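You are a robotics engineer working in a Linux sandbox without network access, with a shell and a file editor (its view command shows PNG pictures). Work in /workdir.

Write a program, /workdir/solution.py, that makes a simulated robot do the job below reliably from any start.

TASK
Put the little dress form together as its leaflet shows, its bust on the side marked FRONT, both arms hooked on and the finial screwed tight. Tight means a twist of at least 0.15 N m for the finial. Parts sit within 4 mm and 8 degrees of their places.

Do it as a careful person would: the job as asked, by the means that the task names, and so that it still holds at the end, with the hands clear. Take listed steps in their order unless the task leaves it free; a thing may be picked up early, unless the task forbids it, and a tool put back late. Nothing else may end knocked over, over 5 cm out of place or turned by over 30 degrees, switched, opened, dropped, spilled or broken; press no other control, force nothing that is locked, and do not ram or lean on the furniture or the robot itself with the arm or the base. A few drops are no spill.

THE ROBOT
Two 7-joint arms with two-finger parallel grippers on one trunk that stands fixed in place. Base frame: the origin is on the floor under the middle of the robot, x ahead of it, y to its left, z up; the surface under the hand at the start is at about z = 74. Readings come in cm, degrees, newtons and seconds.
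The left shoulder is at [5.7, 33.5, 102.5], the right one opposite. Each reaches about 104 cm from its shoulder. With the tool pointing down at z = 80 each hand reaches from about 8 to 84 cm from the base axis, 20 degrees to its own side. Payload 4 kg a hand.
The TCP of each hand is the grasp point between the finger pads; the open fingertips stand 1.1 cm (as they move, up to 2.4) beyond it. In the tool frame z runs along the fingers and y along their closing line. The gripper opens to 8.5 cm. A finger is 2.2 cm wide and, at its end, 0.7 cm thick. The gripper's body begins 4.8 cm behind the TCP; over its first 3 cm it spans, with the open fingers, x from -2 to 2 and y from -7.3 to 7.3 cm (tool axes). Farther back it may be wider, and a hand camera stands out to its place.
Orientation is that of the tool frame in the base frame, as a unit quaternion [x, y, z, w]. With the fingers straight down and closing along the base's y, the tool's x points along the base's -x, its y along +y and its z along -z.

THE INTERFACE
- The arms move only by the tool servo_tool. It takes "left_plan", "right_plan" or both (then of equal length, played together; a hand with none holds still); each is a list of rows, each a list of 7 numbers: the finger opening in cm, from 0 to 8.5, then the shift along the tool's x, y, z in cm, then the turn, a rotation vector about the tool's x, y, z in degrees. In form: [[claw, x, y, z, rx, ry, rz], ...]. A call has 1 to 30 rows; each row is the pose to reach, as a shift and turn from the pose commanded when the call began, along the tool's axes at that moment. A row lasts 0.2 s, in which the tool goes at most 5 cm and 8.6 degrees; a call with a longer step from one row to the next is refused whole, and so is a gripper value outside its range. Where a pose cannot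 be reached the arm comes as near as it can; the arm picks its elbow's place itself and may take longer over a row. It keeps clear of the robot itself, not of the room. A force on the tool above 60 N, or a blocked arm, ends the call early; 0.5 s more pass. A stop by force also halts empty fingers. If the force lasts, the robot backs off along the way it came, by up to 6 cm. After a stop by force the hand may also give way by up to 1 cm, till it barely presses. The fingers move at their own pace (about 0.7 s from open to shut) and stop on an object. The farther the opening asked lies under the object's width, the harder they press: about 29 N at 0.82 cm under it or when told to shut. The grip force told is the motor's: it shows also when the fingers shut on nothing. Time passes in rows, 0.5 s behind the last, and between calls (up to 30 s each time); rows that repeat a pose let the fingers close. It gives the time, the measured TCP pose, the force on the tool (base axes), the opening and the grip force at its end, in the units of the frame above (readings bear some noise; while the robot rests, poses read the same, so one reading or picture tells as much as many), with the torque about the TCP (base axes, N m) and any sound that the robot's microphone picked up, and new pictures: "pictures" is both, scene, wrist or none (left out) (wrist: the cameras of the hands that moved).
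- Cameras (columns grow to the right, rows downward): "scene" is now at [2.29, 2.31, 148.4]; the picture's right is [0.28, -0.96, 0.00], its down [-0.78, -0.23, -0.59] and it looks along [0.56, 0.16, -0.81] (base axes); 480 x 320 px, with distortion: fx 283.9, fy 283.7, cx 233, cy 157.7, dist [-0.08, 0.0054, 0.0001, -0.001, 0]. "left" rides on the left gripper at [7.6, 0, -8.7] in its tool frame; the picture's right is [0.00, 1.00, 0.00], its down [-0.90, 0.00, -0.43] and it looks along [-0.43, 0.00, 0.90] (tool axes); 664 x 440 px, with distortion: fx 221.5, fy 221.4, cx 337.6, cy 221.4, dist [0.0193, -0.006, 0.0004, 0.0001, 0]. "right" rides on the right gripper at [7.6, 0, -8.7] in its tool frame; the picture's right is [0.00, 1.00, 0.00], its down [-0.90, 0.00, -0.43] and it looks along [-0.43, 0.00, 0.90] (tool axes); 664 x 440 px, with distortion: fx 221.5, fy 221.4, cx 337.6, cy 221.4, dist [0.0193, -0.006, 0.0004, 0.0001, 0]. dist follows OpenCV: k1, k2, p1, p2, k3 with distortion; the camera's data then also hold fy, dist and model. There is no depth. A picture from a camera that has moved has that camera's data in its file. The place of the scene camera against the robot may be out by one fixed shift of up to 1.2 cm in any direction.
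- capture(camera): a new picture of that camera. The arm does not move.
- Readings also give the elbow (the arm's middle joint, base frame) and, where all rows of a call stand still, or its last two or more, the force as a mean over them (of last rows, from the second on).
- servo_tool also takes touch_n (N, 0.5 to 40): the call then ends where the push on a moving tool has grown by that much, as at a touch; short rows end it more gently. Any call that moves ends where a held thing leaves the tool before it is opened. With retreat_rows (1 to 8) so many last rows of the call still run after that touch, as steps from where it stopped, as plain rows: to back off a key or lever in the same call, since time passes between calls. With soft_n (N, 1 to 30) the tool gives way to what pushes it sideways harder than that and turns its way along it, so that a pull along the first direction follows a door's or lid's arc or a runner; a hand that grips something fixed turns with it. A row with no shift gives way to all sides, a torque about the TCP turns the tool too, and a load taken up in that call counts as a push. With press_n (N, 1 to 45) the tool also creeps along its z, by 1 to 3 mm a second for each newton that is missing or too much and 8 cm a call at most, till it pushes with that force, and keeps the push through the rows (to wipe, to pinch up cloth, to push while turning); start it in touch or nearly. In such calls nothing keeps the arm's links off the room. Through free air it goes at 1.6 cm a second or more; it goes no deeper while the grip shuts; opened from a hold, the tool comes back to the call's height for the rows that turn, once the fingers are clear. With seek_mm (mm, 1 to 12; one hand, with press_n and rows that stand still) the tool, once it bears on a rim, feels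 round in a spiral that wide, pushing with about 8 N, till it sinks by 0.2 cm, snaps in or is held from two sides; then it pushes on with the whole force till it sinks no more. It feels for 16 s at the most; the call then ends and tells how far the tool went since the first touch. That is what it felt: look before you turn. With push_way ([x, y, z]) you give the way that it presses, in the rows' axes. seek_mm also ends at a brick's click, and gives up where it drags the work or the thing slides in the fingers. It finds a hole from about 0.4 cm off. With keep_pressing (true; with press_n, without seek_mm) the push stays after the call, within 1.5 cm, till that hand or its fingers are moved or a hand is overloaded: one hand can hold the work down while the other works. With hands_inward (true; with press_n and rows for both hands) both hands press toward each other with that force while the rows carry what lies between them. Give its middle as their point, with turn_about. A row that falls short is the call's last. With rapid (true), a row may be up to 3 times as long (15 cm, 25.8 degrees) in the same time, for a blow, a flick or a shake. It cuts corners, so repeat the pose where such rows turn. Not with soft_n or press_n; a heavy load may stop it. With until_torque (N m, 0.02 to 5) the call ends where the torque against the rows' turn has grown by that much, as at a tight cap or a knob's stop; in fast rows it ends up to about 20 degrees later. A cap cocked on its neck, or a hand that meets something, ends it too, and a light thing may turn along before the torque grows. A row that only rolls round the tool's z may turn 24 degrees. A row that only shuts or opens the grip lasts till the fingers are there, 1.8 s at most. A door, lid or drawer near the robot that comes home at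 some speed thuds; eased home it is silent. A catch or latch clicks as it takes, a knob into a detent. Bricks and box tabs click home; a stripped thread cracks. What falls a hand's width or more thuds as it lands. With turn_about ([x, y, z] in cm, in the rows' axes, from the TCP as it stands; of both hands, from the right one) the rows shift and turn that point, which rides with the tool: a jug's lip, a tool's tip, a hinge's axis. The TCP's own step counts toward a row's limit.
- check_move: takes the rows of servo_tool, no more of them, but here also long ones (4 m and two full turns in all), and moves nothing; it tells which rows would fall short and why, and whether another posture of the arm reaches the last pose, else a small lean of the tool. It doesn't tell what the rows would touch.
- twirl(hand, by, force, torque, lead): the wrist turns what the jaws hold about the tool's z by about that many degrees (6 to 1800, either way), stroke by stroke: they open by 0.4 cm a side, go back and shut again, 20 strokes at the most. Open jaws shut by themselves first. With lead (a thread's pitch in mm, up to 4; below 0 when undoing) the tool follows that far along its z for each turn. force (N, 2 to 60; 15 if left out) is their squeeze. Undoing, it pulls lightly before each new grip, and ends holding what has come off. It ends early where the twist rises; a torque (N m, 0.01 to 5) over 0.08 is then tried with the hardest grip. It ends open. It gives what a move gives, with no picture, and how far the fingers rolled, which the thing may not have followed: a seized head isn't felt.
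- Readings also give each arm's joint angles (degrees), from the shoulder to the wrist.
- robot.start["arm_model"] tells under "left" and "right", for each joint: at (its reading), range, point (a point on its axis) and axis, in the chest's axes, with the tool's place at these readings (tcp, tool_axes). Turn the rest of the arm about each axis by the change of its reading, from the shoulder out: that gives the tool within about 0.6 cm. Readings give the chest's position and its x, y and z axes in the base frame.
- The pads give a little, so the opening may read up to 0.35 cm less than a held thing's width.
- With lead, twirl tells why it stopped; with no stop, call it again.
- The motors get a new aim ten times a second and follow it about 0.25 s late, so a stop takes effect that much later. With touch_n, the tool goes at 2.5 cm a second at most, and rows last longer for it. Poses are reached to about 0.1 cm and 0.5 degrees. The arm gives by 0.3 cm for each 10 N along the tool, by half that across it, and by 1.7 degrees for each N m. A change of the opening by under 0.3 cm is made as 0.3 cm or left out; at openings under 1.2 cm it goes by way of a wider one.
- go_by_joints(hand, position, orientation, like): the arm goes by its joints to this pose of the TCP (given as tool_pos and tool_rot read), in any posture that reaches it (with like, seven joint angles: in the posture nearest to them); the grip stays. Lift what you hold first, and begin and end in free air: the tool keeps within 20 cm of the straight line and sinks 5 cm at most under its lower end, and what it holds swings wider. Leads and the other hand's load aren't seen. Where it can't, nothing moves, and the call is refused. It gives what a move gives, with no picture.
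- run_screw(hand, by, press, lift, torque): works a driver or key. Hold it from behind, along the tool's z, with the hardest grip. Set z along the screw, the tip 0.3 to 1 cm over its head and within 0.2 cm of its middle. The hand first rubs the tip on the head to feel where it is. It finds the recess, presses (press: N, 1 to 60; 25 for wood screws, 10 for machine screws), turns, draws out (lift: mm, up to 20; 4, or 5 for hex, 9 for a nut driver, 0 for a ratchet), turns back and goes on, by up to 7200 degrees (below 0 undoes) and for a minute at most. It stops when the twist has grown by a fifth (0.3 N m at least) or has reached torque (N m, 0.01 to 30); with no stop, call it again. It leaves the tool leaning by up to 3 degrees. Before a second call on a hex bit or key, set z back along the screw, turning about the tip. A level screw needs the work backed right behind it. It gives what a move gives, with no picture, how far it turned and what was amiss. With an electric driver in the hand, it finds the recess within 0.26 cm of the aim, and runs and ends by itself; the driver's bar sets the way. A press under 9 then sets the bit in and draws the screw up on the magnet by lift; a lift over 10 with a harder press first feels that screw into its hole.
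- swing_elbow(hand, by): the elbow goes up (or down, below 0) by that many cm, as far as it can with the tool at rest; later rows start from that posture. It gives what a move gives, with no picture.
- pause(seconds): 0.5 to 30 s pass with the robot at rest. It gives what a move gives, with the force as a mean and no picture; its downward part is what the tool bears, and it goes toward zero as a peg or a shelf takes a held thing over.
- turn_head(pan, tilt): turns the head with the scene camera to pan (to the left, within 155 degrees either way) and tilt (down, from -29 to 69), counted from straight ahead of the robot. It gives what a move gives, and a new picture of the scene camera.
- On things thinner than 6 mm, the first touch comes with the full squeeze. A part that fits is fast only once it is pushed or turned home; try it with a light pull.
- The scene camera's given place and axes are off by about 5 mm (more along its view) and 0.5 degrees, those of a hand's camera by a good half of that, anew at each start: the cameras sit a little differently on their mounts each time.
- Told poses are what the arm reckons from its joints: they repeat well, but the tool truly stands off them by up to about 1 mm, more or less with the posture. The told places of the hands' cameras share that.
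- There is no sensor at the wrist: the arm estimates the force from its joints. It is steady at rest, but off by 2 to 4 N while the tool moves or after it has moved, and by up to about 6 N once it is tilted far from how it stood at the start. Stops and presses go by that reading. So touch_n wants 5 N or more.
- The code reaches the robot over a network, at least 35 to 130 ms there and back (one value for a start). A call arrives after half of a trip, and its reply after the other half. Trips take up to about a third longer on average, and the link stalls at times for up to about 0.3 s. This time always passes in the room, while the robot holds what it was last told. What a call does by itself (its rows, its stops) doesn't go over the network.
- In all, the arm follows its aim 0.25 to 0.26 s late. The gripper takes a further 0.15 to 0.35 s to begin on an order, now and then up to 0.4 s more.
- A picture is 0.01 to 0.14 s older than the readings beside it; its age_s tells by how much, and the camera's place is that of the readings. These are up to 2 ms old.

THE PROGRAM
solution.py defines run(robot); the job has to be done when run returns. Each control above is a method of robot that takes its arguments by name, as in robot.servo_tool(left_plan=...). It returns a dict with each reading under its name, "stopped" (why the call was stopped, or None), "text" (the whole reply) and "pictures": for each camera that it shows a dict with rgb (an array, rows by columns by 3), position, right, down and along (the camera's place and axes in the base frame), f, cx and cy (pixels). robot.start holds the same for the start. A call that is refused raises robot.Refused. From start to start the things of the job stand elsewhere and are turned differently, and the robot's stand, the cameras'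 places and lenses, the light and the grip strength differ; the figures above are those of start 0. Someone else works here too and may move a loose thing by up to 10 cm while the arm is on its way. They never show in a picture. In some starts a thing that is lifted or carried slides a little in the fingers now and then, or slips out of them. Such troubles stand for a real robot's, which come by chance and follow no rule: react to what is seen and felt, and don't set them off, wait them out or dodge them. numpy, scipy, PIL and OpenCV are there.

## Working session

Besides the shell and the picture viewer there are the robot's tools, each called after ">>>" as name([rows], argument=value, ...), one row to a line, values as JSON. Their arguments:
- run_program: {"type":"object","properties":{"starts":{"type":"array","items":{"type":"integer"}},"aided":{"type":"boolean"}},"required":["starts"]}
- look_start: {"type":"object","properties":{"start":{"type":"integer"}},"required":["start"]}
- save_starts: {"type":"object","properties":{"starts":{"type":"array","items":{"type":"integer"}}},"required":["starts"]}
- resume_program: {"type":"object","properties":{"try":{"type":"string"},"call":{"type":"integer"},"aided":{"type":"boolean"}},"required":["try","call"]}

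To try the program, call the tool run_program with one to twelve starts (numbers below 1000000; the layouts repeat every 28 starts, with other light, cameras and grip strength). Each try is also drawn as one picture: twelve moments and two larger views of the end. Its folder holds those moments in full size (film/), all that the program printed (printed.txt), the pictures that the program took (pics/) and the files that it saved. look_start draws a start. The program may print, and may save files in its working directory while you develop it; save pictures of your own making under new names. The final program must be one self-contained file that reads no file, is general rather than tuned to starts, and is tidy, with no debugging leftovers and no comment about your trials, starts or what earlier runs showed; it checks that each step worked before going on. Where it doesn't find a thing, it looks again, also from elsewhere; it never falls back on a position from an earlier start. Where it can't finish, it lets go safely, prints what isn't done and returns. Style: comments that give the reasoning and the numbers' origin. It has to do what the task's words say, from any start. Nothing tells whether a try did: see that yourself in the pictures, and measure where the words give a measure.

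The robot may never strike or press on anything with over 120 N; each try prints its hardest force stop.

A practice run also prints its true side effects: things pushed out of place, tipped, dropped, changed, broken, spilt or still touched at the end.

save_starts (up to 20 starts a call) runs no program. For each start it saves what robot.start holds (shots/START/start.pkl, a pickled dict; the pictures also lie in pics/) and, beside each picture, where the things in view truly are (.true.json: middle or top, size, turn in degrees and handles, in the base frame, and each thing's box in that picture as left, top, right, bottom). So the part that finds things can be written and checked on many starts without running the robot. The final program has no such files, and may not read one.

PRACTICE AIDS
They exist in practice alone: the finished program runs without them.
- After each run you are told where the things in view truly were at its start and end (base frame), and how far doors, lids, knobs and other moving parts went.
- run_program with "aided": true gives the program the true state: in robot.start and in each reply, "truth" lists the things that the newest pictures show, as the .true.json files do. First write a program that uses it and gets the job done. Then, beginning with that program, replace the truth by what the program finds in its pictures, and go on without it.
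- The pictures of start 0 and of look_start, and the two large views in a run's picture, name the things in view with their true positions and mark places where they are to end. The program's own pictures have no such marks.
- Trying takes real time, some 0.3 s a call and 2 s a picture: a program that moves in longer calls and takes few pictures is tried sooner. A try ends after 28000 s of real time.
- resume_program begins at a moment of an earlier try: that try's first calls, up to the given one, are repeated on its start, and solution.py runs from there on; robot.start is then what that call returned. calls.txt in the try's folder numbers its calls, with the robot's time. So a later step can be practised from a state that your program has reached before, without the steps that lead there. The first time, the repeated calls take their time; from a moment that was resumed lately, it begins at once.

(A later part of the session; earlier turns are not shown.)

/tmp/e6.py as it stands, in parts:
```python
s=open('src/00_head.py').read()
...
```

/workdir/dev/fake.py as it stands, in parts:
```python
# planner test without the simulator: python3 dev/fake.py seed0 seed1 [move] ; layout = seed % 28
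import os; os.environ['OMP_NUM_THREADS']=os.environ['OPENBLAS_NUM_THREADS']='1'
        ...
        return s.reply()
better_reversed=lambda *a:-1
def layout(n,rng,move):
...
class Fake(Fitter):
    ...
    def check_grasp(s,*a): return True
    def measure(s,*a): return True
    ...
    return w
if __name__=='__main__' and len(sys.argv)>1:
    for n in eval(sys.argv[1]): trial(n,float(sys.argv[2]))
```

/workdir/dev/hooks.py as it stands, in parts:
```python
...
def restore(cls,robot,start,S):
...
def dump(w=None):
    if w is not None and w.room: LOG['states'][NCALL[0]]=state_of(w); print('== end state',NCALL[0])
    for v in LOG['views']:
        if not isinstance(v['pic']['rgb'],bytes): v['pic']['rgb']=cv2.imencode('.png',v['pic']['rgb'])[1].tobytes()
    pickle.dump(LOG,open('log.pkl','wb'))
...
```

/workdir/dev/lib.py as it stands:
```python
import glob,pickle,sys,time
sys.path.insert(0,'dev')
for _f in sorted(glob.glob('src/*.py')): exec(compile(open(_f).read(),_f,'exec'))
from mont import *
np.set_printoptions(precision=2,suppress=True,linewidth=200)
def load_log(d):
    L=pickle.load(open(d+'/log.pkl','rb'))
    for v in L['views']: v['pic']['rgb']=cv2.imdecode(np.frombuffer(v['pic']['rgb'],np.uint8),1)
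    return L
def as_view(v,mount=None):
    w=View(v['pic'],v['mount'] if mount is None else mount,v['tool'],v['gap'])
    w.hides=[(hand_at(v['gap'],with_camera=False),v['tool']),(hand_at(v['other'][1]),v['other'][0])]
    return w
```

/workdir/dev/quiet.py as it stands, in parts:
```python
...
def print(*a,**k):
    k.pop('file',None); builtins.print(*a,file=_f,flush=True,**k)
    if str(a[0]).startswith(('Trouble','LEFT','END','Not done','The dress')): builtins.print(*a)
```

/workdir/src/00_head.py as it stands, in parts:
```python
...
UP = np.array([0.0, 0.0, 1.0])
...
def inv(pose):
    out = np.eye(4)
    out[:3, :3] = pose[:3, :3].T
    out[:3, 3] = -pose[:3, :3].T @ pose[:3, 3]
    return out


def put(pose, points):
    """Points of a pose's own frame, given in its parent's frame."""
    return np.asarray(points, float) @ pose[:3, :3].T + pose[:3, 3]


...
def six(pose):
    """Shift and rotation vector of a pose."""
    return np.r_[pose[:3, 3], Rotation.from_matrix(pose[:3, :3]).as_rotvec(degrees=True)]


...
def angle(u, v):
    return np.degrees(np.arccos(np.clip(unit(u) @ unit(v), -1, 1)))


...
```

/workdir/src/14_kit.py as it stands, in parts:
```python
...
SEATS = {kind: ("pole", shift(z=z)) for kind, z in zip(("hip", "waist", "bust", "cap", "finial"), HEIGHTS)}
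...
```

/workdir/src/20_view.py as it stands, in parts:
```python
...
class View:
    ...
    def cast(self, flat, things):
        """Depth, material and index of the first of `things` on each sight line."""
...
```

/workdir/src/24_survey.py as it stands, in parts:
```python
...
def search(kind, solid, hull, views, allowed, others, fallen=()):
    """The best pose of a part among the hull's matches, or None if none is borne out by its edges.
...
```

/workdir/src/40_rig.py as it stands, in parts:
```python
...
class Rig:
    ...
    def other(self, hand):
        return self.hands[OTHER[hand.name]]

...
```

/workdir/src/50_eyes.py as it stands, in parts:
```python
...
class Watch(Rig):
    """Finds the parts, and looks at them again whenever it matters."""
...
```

View /workdir/runs/029_start54/film.png

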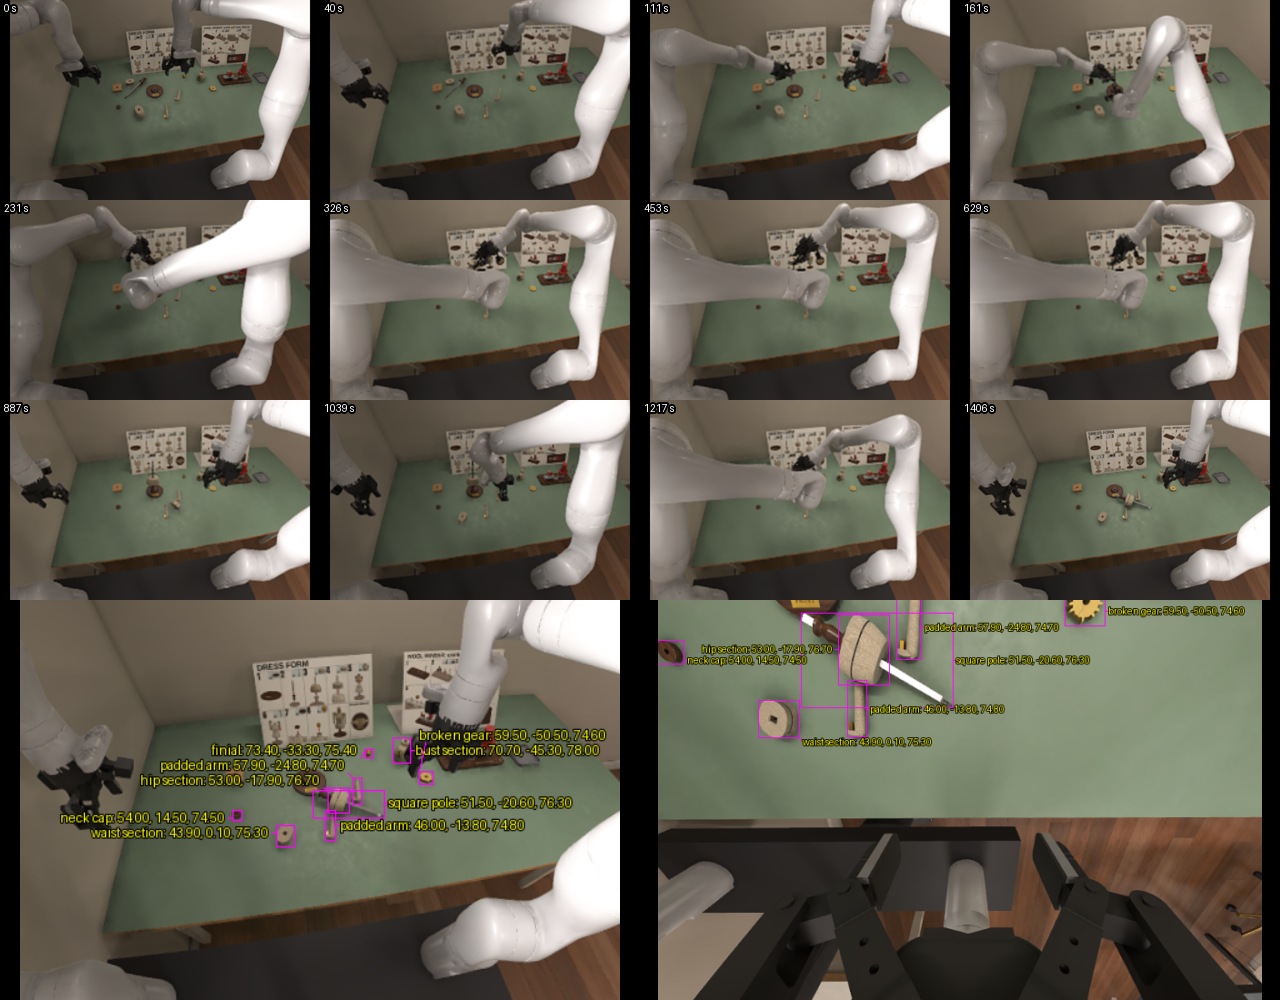

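```bash
cd /workdir && cat > dev/stat_tilt.py <<'E'
import glob,re,collections,sys,os
S=collections.defaultdict(list); P=collections.defaultdict(list); LW=collections.defaultdict(list)
for d in sorted(glob.glob('runs/02[3-9]*')+glob.glob('runs/03*')):
    f=d+'/dev.txt' if os.path.exists(d+'/dev.txt') else d+'/printed.txt'
    last=None; pick=False
    for l in open(f):
        if '] pick ' in l: pick=True
        m=re.search(r'\] (load|in hand) (\w+).*sup ([\d.]+).* ch \[([^\]]*)\].* tilt ([\d.]+) yaw.*true yaw \S+ tilt (\d+)',l)
        if m and m[1]=='load': last=(float(m[5]),int(m[6]))
        if m and m[1]=='in hand' and pick: pick=False; P[m[2]].append((float(m[4].split()[4]),float(m[5]),int(m[6]),d[5:]))
        m=re.search(r'lowered (\w+).*?: (\S+) \[',l)
        if m: S[m[1]].append((*last,d[5:])); LW[m[1]].append(float(m[2]))
for k in S:
    print(k,len(S[k]),'true tilt at lowering',sorted(collections.Counter(s[1] for s in S[k]).items()),[s for s in S[k] if s[1]>=2][:12])
    print('    left',sorted(LW[k])[:3],sorted(LW[k])[-8:])
    if k not in('pole','arm'): print('    after pick: est',sorted(p[1] for p in P[k] if p[1]<20)[-14:],'true',sorted(collections.Counter(p[2] for p in P[k]).items()))
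E
python3 dev/stat_tilt.py; python3 dev/see.py 029_start54 35 36 37 39; grep "form foot" runs/029_start32/dev.txt | cut -c1-200 | tail -8
```

```text
pole 52 true tilt at lowering [(0, 37), (1, 15)] []
    left [0.0, -0.0, 0.01] [0.07, 0.07, 0.08, 0.56, 1.41, 1.44, 1.45, 1.52]
hip 41 true tilt at lowering [(0, 33), (1, 8)] []
    left [-0.18, -0.12, -0.07] [0.03, 0.04, 0.04, 0.04, 0.06, 0.06, 0.08, 0.09]
    after pick: est [1.4, 1.5, 1.5, 1.7, 1.7, 2.0, 2.1, 2.2, 2.2, 2.4, 2.4, 2.9, 3.2, 3.8] true [(0, 53), (1, 2), (2, 1), (96, 2)]
waist 67 true tilt at lowering [(0, 21), (1, 23), (2, 5), (3, 8), (177, 1), (178, 1), (179, 6), (180, 2)] [(0.3, 2, '025_start10'), (0.3, 180, '026_start21'), (0.7, 2, '029_start44'), (0.2, 2, '029_start49'), (0.2, 2, '029_start53'), (0.1, 3, '029_start54'), (0.3, 3, '029_start54'), (0.3, 3, '029_start54'), (0.3, 3, '029_start54'), (0.3, 3, '029_start54'), (0.5, 3, '029_start54'), (0.4, 3, '029_start54')]
    left [-0.12, -0.07, -0.05] [1.97, 1.98, 1.98, 1.99, 1.99, 1.99, 2.02, 5.35]
    after pick: est [0.9, 1.2, 1.6, 1.9, 2.0, 2.0, 2.2, 2.3, 2.3, 2.4, 2.4, 2.5, 2.5, 2.8] true [(0, 46), (1, 2), (90, 1), (180, 3)]
bust 40 true tilt at lowering [(0, 21), (1, 19)] []
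    left [-0.12, -0.11, -0.1] [-0.02, -0.02, -0.02, -0.01, 0.01, 0.01, 0.01, 0.02]
    after pick: est [0.4, 0.4, 0.4, 0.4, 0.4, 0.4, 0.4, 0.5, 0.5, 0.5, 0.5, 0.6, 0.6, 0.6] true [(0, 50), (103, 3), (108, 4)]
arm 79 true tilt at lowering [(0, 64), (1, 15)] []
    left [-0.31, -0.12, -0.11] [-0.02, -0.01, -0.01, -0.01, -0.01, -0.01, 0.0, 0.01]
cap 39 true tilt at lowering [(0, 6), (1, 30), (2, 3)] [(0.1, 2, '025_start3'), (0.2, 2, '028_start45'), (0.4, 2, '028_start51')]
    left [-0.05, -0.04, -0.04] [0.04, 0.04, 0.04, 0.04, 0.04, 0.05, 0.05, 0.06]
    after pick: est [0.7, 0.7, 0.7, 0.7, 0.7, 0.7, 0.7, 0.7, 0.8, 0.8, 0.8, 0.8, 0.8, 1.2] true [(0, 40)]
finial 41 true tilt at lowering [(0, 35), (6, 2), (55, 1), (60, 1), (131, 1), (134, 1)] [(0.2, 6, '026_start15'), (0.8, 131, '026_start19'), (2.7, 134, '026_start19'), (0.1, 6, '026_start19'), (3.4, 60, '026_start22'), (2.8, 55, '026_start22')]
    left [-0.79, -0.17, -0.13] [0.03, 0.03, 0.04, 0.04, 0.05, 0.05, 0.16, 0.27]
    after pick: est [0.7, 0.8, 0.8, 0.8, 0.8, 0.8, 0.8, 0.8, 0.9, 1.0, 1.0, 1.1, 1.2, 2.6] true [(0, 45), (1, 9), (75, 2), (76, 5), (77, 1), (86, 1), (87, 13), (136, 2), (137, 1)]
  [372|v87] form foot: sup 0.83/767 ch [-0.   -0.01  0.01  0.02 -0.01 -0.06] [68.42 -4.96 75.4 ] tilt 0.2 yaw 179.8 | err [-0.08  0.04  0.1 ] true yaw -90.0 tilt 0
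  [394|v91] form foot: sup 0.89/459 ch [-0.03  0.03  0.01  0.01 -0.01  0.29] [68.45 -4.99 75.4 ] tilt 0.2 yaw -179.9 | err [-0.05  0.01  0.1 ] true yaw -90.0 tilt 0
  [397|v93] form foot: sup 0.88/467 ch [-0.02 -0.02  0.    0.01 -0.01 -0.1 ] [68.47 -4.98 75.41] tilt 0.3 yaw -180.0 | err [-0.03  0.02  0.11] true yaw -90.0 tilt 0
  [400|v95] form foot: sup 0.87/458 ch [ 0.03  0.01  0.01  0.01 -0.01  0.05] [68.43 -4.98 75.41] tilt 0.3 yaw -179.9 | err [-0.07  0.02  0.11] true yaw -90.0 tilt 0
  [404|v97] form foot: sup 0.88/489 ch [-0.03  0.06  0.01  0.   -0.01 -0.8 ] [68.46 -5.04 75.42] tilt 0.3 yaw 179.3 | err [-0.04 -0.04  0.12] true yaw -90.0 tilt 0
  [409|v99] form foot: sup 0.83/553 ch [ 0.07 -0.07  0.    0.01  0.    0.06] [68.4  -4.97 75.42] tilt 0.3 yaw 179.3 | err [-0.1   0.03  0.12] true yaw -90.0 tilt 0
  [420|v101] form foot: sup 0.74/678 ch [-0.15  0.07 -0.03 -0.01  0.01 -0.24] [68.55 -5.04 75.39] tilt 0.3 yaw 179.1 | err [ 0.05 -0.04  0.09] true yaw -90.0 tilt 0
  [519|v103] form foot: sup 0.75/675 ch [ 0.   -0.12 -0.01 -0.01  0.   -7.21] [68.55 -4.92 75.38] tilt 0.3 yaw 171.9 | err [ 0.05 -0.02  0.08] true yaw -96.0 tilt 0
```

```bash
cd /workdir && cat dev/see.py dev/crop.py
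```

```text
"""see.py RUN view-ids... : pictures with the outlines of what the program believed just after"""
exec(open('dev/lib.py').read())
d=glob.glob('runs/'+sys.argv[1]+'*')[0]; L=load_log(d); ims=[]
zoom=[a for a in sys.argv[2:] if a.startswith('z')]; raw='raw' in sys.argv
for a in sys.argv[2:]:
    if not a.isdigit(): continue
    i=int(a); v=L['views'][i]; w=as_view(v)
    S={n:(SHAPES[n.split()[0]],p) for n,p in v['known'].items() if p is not None}
    for k,p in v['loads']: S['load']=(SHAPES[k],p)
    for f in L['fits']:
        if f['view'] in (i,i+1) and f['what'] in('load','host','recheck','in hand') and (f['view']==i or f['what']!='recheck'): S['load' if f['what'] in('load','in hand') else f['name']]=(SHAPES[f['kind']],f['pose'])
    draws=[]
    for n,(s,p) in S.items():
        o=outline(w,s,p,[x for m,x in S.items() if m!=n],spacing=4)
        if len(o) and not raw:
            px=w.project(put(p,o[:,:3]))[0]; m,c=find_edges(w,px,o[:,3:5],o[:,5],3); draws.append((px,px+m[:,None]*o[:,3:5],c))
    crop=tuple(map(int,zoom[0][1:].split(','))) if zoom else (0,0,664,440)
    im=overlay(w.rgb,draws,crop=crop,size=(900,620) if len(sys.argv)<8 else (664,440))
    if v['tool'][2,0]>0: im=im[::-1,::-1]
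    ims.append(label(im,f"{i} {v['hand']} call {v['call']}"))
montage(ims,2 if len(ims)<5 else 3,'pics/see.png')
"""crop.py kind RUN:view ... : zoomed crops around the true place of a thing"""
exec(open('dev/lib.py').read())
kind=sys.argv[1]; ims=[]; Ls={}
for a in sys.argv[2:]:
    run_,ids=a.split(':'); L=Ls.setdefault(run_,None) or load_log(glob.glob('runs/'+run_)[0]); Ls[run_]=L
    for i in map(int,ids.split(',')):
        v=L['views'][i]; w=as_view(v); t=v['truth'][kind][0]; c=np.array(t['centre'])
        px=w.project(c[None])[0][0]; r=int(1.6*SHAPES[kind].radius/np.linalg.norm(c-w.pose[:3,3])*221)+4
        im=cv2.getRectSubPix(w.rgb.astype(np.uint8),(2*r,2*r),tuple(map(float,px))); im=cv2.resize(im,(300,300),interpolation=cv2.INTER_CUBIC)
        if v['tool'][2,0]>0: im=im[::-1,::-1]
        ims.append(label(np.ascontiguousarray(im),f"{run_[-2:]}:{i} t{t['tilt']} r{r}"))
montage(ims,6,'pics/see.png')
```

View /workdir/pics/see.png

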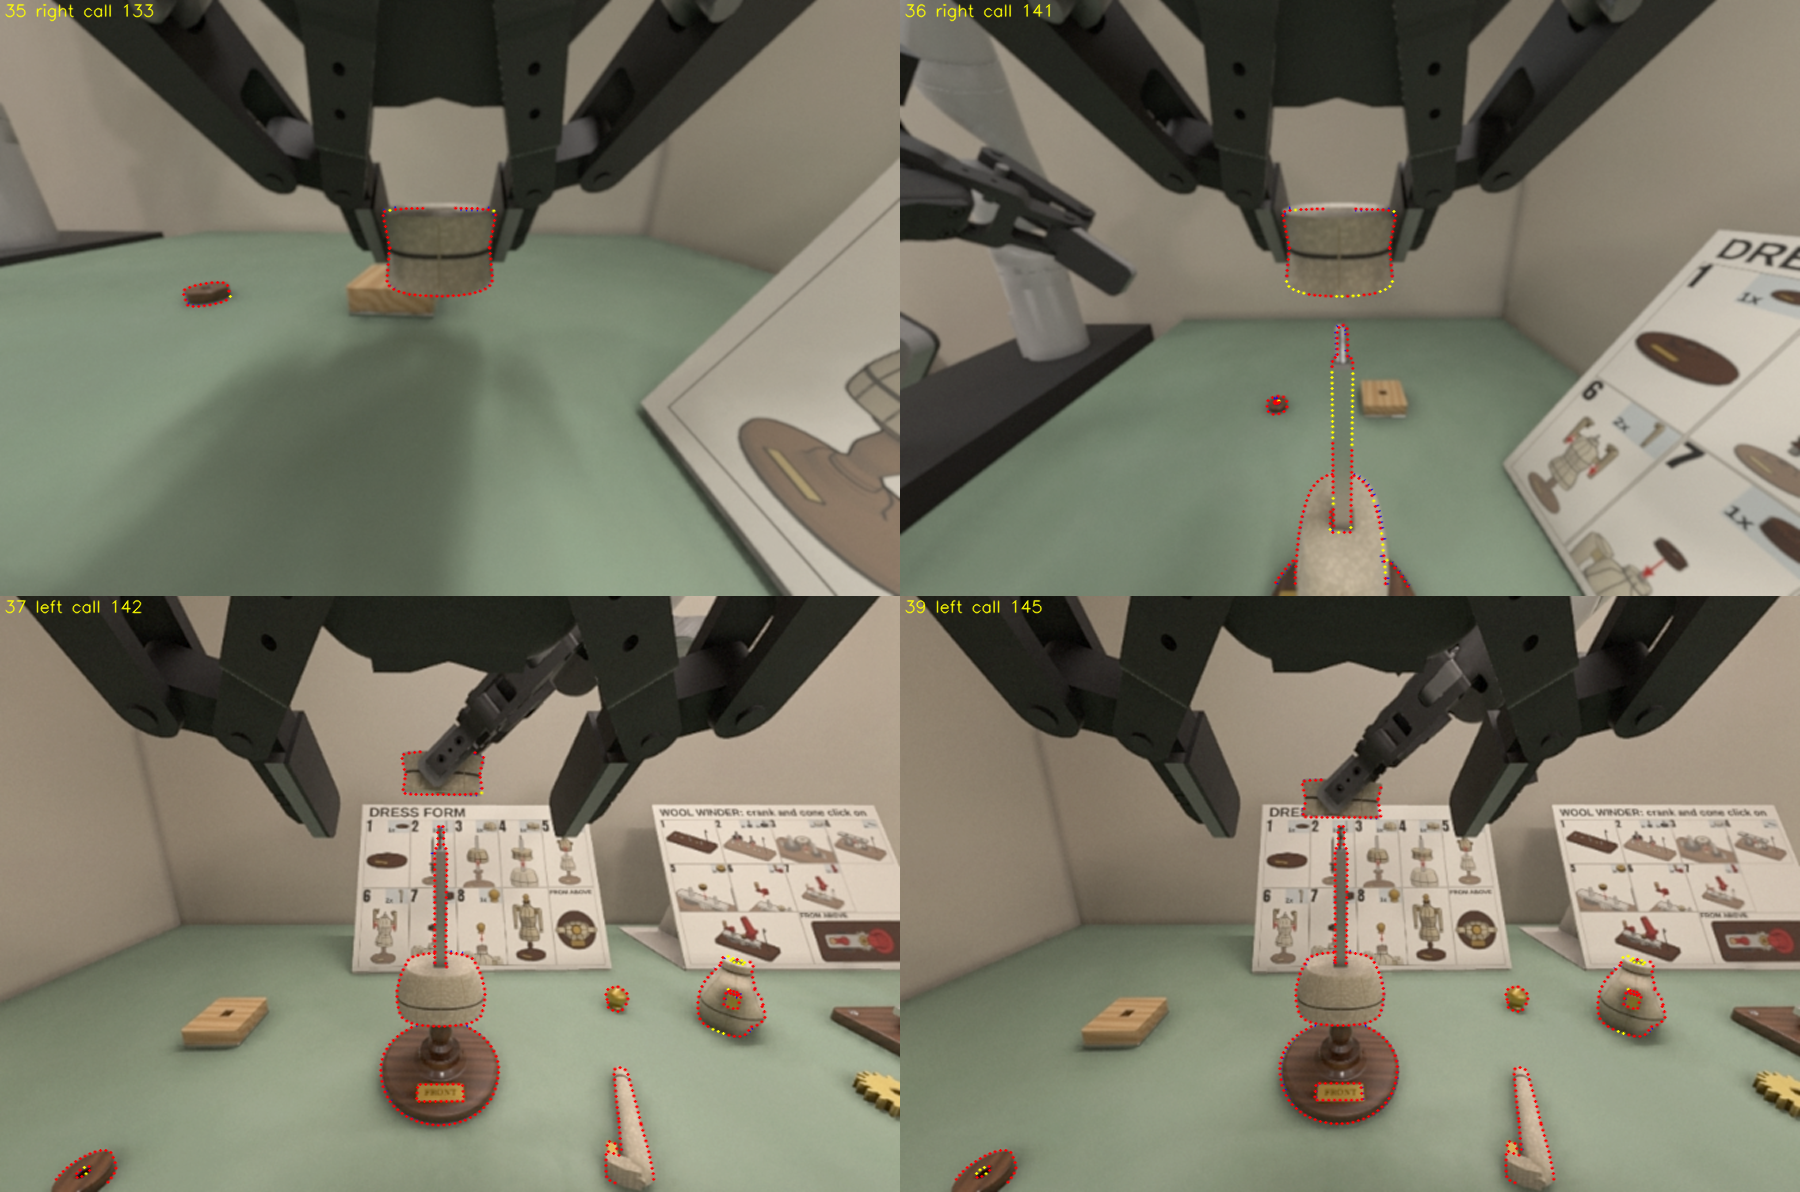

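```bash
cd /workdir && grep -n "twist" runs/029_start32/dev.txt | cut -c1-100 | tail -8; tail -12 runs/029_start32/dev.txt | cut -c1-220; for r in runs/028* runs/029*; do echo -n "$r: "; grep "twist" $r/dev.txt | tail -4 | awk '{printf "%s ", $4}'; grep "form foot" $r/dev.txt | tail -1 | grep -o "true yaw.*"; done
```

```text
291:  [486] twist finial: 0.0 0.14
292:  [490] twist finial: 0.01 0.11
293:  [494] twist finial: 0.02 0.08
294:  [498] twist finial: 0.03 0.05
295:  [502] twist finial: 0.01 0.03
296:  [506] twist finial: 0.03 0.0
297:  [510] twist finial: 0.14 0.0
298:  [514] twist finial: 0.32 0.0
  [502] twist finial: 0.01 0.03
  [506] twist finial: 0.03 0.0
  [510] twist finial: 0.14 0.0
  [514] twist finial: 0.32 0.0
  [519|v103] form foot: sup 0.75/675 ch [ 0.   -0.12 -0.01 -0.01  0.   -7.21] [68.55 -4.92 75.38] tilt 0.3 yaw 171.9 | err [ 0.05 -0.02  0.08] true yaw -96.0 tilt 0
  [519|v103] host finial: sup 0.79/97 ch [-0.03  0.03 -0.   -0.01 -0.01 -0.03] [68.48 -4.85 98.68] tilt 0.3 yaw 36.7 | err [-0.02  0.05  0.08] true yaw -63.0 tilt 0
LEFT []
[519 t=1159 cpu=153] park left [[ 43.6  40.4  19.9  52.2   5.
[522 t=1170 cpu=153] park left
[522 t=1170 cpu=153] park right
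END t 1174.5 cpu 153.347962053
== end state 524
runs/028_start39: 0.02 0.01 0.03 0.22 true yaw -90.0 tilt 0
runs/028_start40: 0.02 0.02 0.04 0.21 true yaw -90.0 tilt 0
runs/028_start41: 0.02 0.04 0.02 0.21 true yaw -90.0 tilt 0
runs/028_start42: 0.08 0.03 0.17 0.21 true yaw -91.0 tilt 0
runs/028_start43: 0.01 0.01 0.02 0.25 true yaw -90.0 tilt 0
runs/028_start45: 0.02 0.01 0.04 0.34 true yaw -90.0 tilt 0
runs/028_start46: true yaw -90.0 tilt 0
runs/028_start47: 0.04 0.03 0.03 0.32 true yaw -90.0 tilt 0
runs/028_start48: 0.09 0.03 0.11 -0.02 true yaw -91.0 tilt 0
runs/028_start50: 0.05 0.06 0.06 0.23 true yaw -90.0 tilt 0
runs/028_start51: 0.03 0.03 0.04 0.41 true yaw -90.0 tilt 0
runs/028_start52: 0.02 0.01 0.04 0.26 true yaw -90.0 tilt 0
runs/029_start28: 0.02 0.01 0.03 0.32 true yaw -90.0 tilt 0
runs/029_start29: 0.03 0.17 0.17 0.25 true yaw -91.0 tilt 0
runs/029_start30: 0.08 0.13 0.2 0.24 true yaw -91.0 tilt 0
runs/029_start31: 0.01 0.02 0.04 0.24 true yaw -90.0 tilt 0
runs/029_start32: 0.01 0.03 0.14 0.32 true yaw -96.0 tilt 0
runs/029_start43: 0.01 0.02 0.16 0.22 true yaw -91.0 tilt 0
runs/029_start44: 0.1 0.15 0.14 0.27 true yaw -92.0 tilt 0
runs/029_start46: 0.05 0.01 0.05 0.32 true yaw -90.0 tilt 0
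runs/029_start49: 0.02 0.03 0.2 0.33 true yaw -90.0 tilt 0
runs/029_start53: 0.02 0.03 0.05 0.21 true yaw -90.0 tilt 0
runs/029_start54: true yaw -90.0 tilt 0
runs/029_start55: 0.02 0.17 0.16 0.23 true yaw -91.0 tilt 0
```

```bash
cd /workdir && cat > dev/pitch.py <<'E'
# python3 dev/pitch.py "run globs" kinds : in-hand pitch estimates against the nominal grasp
import sys; A=sys.argv[1:]; sys.argv=sys.argv[:1]
exec(open('dev/fake.py').read().split("better_reversed=")[0])
Watch.note=lambda *a:None
def cases(globs,kinds):
    for d in sorted(x for g in globs.split(',') for x in glob.glob('runs/'+g)):
        f=f'/tmp/cases_{d[5:]}.pkl'
        if not os.path.exists(f):
            L=load_log(d); out=[]; keys=sorted(L['states'])
            for k0,k in zip(keys,keys[1:]):
                S=L['states'][k]
                for n,h in S['hands'].items():
                    if h['load'] and h['final'] and not any(x['load'] for x in L['states'][k0]['hands'].values()):
                        first=[v for v in L['views'] if v['call']==k][-1:]
                        nxt=min([x for x in keys if x>k])
                        vs=[v for v in L['views'] if k<v['call']<=nxt and v['loads']][:4]
                        if first and first[0]['loads'] and len(vs)>=2: out.append((d[5:],k,n,h['load'],L['start'],S,first[0],vs))
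            for c in out: c[4]['pictures']={n:dict(p,rgb=p['rgb'][:16,:16]) for n,p in c[4]['pictures'].items()}
            pickle.dump(out,open(f,'wb'))
        for c in pickle.load(open(f,'rb')):
            if c[3] in kinds: yield c
def replay(c):
    run_,k,n,name,start,S,first,vs=c
    w=restore(Fitter,None,start,S); h=w.hands[n]; o=w.other(h); nominal=h.held=inv(first['tool'])@first['loads'][0][1]; kind=h.load.kind
    w.check_grasp(h,[as_view(first)]); res=[six(h.held@inv(nominal))[4]]; host=w.things[SEATS[kind][0]]; errs=[]
    for a,b in zip(vs[::2],vs[1::2]):
        h.tool,o.tool,o.gap=a['tool'],b['tool'],b['gap']
        try: w.measure([as_view(a),as_view(b)],host,h)
        except Trouble as t: print(t)
        res.append(six(h.held@inv(nominal))[4]); T=b['truth'][kind][0]; p=h.tool@h.held; H=b['truth'][host.kind][0]
        errs=(put(p,h.load.solid.middle)-T['centre'])-(host.middle-H['centre']); tt=min(T['tilt'],180-T['tilt'])
    return res,errs,angle(p[:3,2],UP),tt,angle((h.tool@nominal)[:3,2],UP)
if __name__=='__main__':
    if len(A)>2: exec(open(A[2]).read())
    R=[]
    for c in cases(A[0],A[1].split(',')):
        res,errs,est,tt,nom=replay(c); R.append((res[0],res[-1],*errs))
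        if abs(res[-1])>1.2 or abs(nom-tt)>1.2 or np.abs(errs).max()>0.2: print(c[0],c[1],c[3],'pitch',np.array(res),'err',errs,f'est tilt {est:.1f} true {tt} nominal {nom:.1f}',flush=True)
    R=np.array(R); print(len(R),'rms',np.sqrt((R**2).mean(0)),'mean',R.mean(0),'median abs',np.median(abs(R),0))
E
(timeout 570 python3 dev/pitch.py "025*,026*,028*,029*" waist > /tmp/a.txt 2>&1 ; timeout 300 python3 dev/pitch.py "025*,026*,028*,029*" hip > /tmp/b.txt 2>&1); cat /tmp/a.txt /tmp/b.txt
```

```text
025_start0 120 waist pitch [0.5  0.22 1.42] err [-0.06  0.05 -0.13] est tilt 1.0 true 0 nominal 0.5
025_start10 119 waist pitch [0.14 0.76 1.44] err [-0.   -0.03 -0.04] est tilt 1.0 true 1 nominal 0.6
025_start6 189 waist pitch [-0.31  4.5   3.49] err [ 0.02 -0.07 -0.04] est tilt 0.6 true 0 nominal 4.1
028_start50 137 waist pitch [2.55 2.33 2.38] err [-0.01 -0.01  0.05] est tilt 0.3 true 0 nominal 2.4
029_start30 142 waist pitch [-0.31 -0.47  2.22] err [-0.08 -0.05 -0.  ] est tilt 2.7 true 0 nominal 0.5
029_start32 175 waist pitch [-0.11  2.62  2.85] err [-0.08  0.02  0.02] est tilt 0.3 true 0 nominal 2.6
029_start44 115 waist pitch [2.84 2.03 1.86] err [ 0.01 -0.   -0.08] est tilt 0.7 true 2 nominal 1.9
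029_start46 170 waist pitch [2.3  2.68 1.7 ] err [-0.06  0.05 -0.07] est tilt 1.1 true 3 nominal 2.8
029_start49 116 waist pitch [1.96 1.78 1.81] err [-0.02  0.05 -0.04] est tilt 0.2 true 2 nominal 1.6
029_start53 126 waist pitch [2.17 1.94 2.04] err [-0.03 -0.02  0.02] est tilt 0.2 true 2 nominal 2.1
029_start54 133 waist pitch [2.52 3.03 2.82] err [-0.07  0.05 -0.04] est tilt 0.1 true 3 nominal 2.7
029_start54 259 waist pitch [-0.29  0.27  0.21] err [-0.11  0.13  2.  ] est tilt 1.1 true 1 nominal 0.9
029_start54 474 waist pitch [-0.04  5.15  5.13] err [-0.04  0.08  1.85] est tilt 0.8 true 1 nominal 4.4
029_start54 611 waist pitch [-0.27  0.46  2.42] err [-0.04  0.04  1.92] est tilt 2.9 true 0 nominal 0.5
029_start55 127 waist pitch [0.12 2.94 4.92] err [-0.07  0.01  0.05] est tilt 2.0 true 2 nominal 3.0
43 rms [1.21 1.65 0.04 0.05 0.51] mean [ 0.67  0.98 -0.02  0.03  0.15] median abs [0.31 0.36 0.02 0.05 0.04]
025_start2 159 hip pitch [0.07 4.68 1.38] err [-0.03 -0.08 -0.01] est tilt 3.1 true 4 nominal 4.5
025_start8 77 hip pitch [-0.8   1.54] err [-0.06 -0.02  0.04] est tilt 2.5 true 2 nominal 1.0
026_start14 396 hip pitch [-0.37 -2.88 -2.54] err [0.04 0.04 0.05] est tilt 0.3 true 0 nominal 2.9
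026_start21 121 hip pitch [-0.63 -1.26 -1.28] err [-0.11  0.    0.04] est tilt 0.2 true 0 nominal 1.3
028_start39 101 hip pitch [-0.74 -1.43 -1.51] err [-0.02 -0.02  0.  ] est tilt 0.5 true 0 nominal 1.3
029_start29 81 hip pitch [-1.45 -1.3  -1.77] err [ 0.04  0.01 -0.08] est tilt 0.6 true 1 nominal 1.5
029_start55 83 hip pitch [-3.15  1.9 ] err [ 0.03 -0.02  0.13] est tilt 5.1 true 5 nominal 3.2
41 rms [0.95 0.81 0.05 0.06 0.06] mean [-0.46  0.08 -0.    0.02  0.02] median abs [0.44 0.37 0.03 0.04 0.03]
```

```bash
cd /workdir && cat > /tmp/v1.py <<'E'
_outline=outline
def outline(view,solid,pose,others,spacing=2.5):
    found=_outline(view,solid,pose,others,spacing)
    seen=put(inv(view.pose)@pose,found[:,:3]); flat=seen[:,:2]/seen[:,2:]
    depth=view.cast(flat-found[:,3:5]*STEP/view.focus[0],[(solid,pose)])[0]
    return found[depth>np.linalg.norm(seen,axis=1)-DEEP]
E
(echo "STEP=7;DEEP=3.5"; cat /tmp/v1.py) > /tmp/v1a.py; (echo "STEP=10;DEEP=3.0"; cat /tmp/v1.py) > /tmp/v1b.py
(timeout 570 python3 dev/pitch.py "025*,026*,028*,029*" waist /tmp/v1a.py > /tmp/a.txt 2>&1 & timeout 570 python3 dev/pitch.py "025*,026*,028*,029*" waist /tmp/v1b.py > /tmp/b.txt 2>&1; wait); cat /tmp/a.txt /tmp/b.txt; python3 dev/see.py 029_start54 35 36 38 39 z230,100,430,300
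```

```text
025_start6 189 waist pitch [-0.13  2.9   3.27] err [ 0.03 -0.07 -0.03] est tilt 0.8 true 0 nominal 4.1
028_start50 137 waist pitch [0.26 2.17 2.18] err [-0.   -0.01  0.06] est tilt 0.5 true 0 nominal 2.4
029_start32 175 waist pitch [0.06 2.55 2.91] err [-0.08  0.02  0.02] est tilt 0.4 true 0 nominal 2.6
029_start54 259 waist pitch [0.03 1.01 0.65] err [-0.11  0.12  1.99] est tilt 1.6 true 1 nominal 0.9
029_start54 474 waist pitch [0.17 3.44 4.19] err [-0.03  0.07  2.01] est tilt 0.2 true 1 nominal 4.4
029_start54 611 waist pitch [0.05 0.25 0.42] err [-0.04  0.05  2.  ] est tilt 1.1 true 0 nominal 0.5
029_start55 127 waist pitch [0.18 3.14 4.6 ] err [-0.07  0.    0.07] est tilt 1.7 true 2 nominal 3.0
43 rms [0.36 1.26 0.04 0.05 0.53] mean [ 0.22  0.61 -0.02  0.03  0.17] median abs [0.19 0.3  0.02 0.05 0.04]
025_start6 189 waist pitch [0.18 2.83 3.22] err [ 0.03 -0.07 -0.03] est tilt 0.8 true 0 nominal 4.1
028_start50 137 waist pitch [-0.24  1.68  2.03] err [-0.   -0.01  0.07] est tilt 0.7 true 0 nominal 2.4
029_start32 175 waist pitch [0.32 2.44 2.87] err [-0.08  0.02  0.02] est tilt 0.3 true 0 nominal 2.6
029_start54 259 waist pitch [0.02 1.11 0.63] err [-0.11  0.12  1.99] est tilt 1.5 true 1 nominal 0.9
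029_start54 474 waist pitch [0.19 3.44 4.25] err [-0.03  0.07  2.01] est tilt 0.1 true 1 nominal 4.4
029_start54 611 waist pitch [-0.05  0.49  0.58] err [-0.04  0.05  2.  ] est tilt 1.2 true 0 nominal 0.5
029_start55 127 waist pitch [0.06 3.15 4.63] err [-0.07  0.01  0.07] est tilt 1.7 true 2 nominal 3.0
43 rms [0.34 1.25 0.04 0.05 0.53] mean [ 0.08  0.58 -0.02  0.03  0.18] median abs [0.24 0.33 0.02 0.05 0.05]
```

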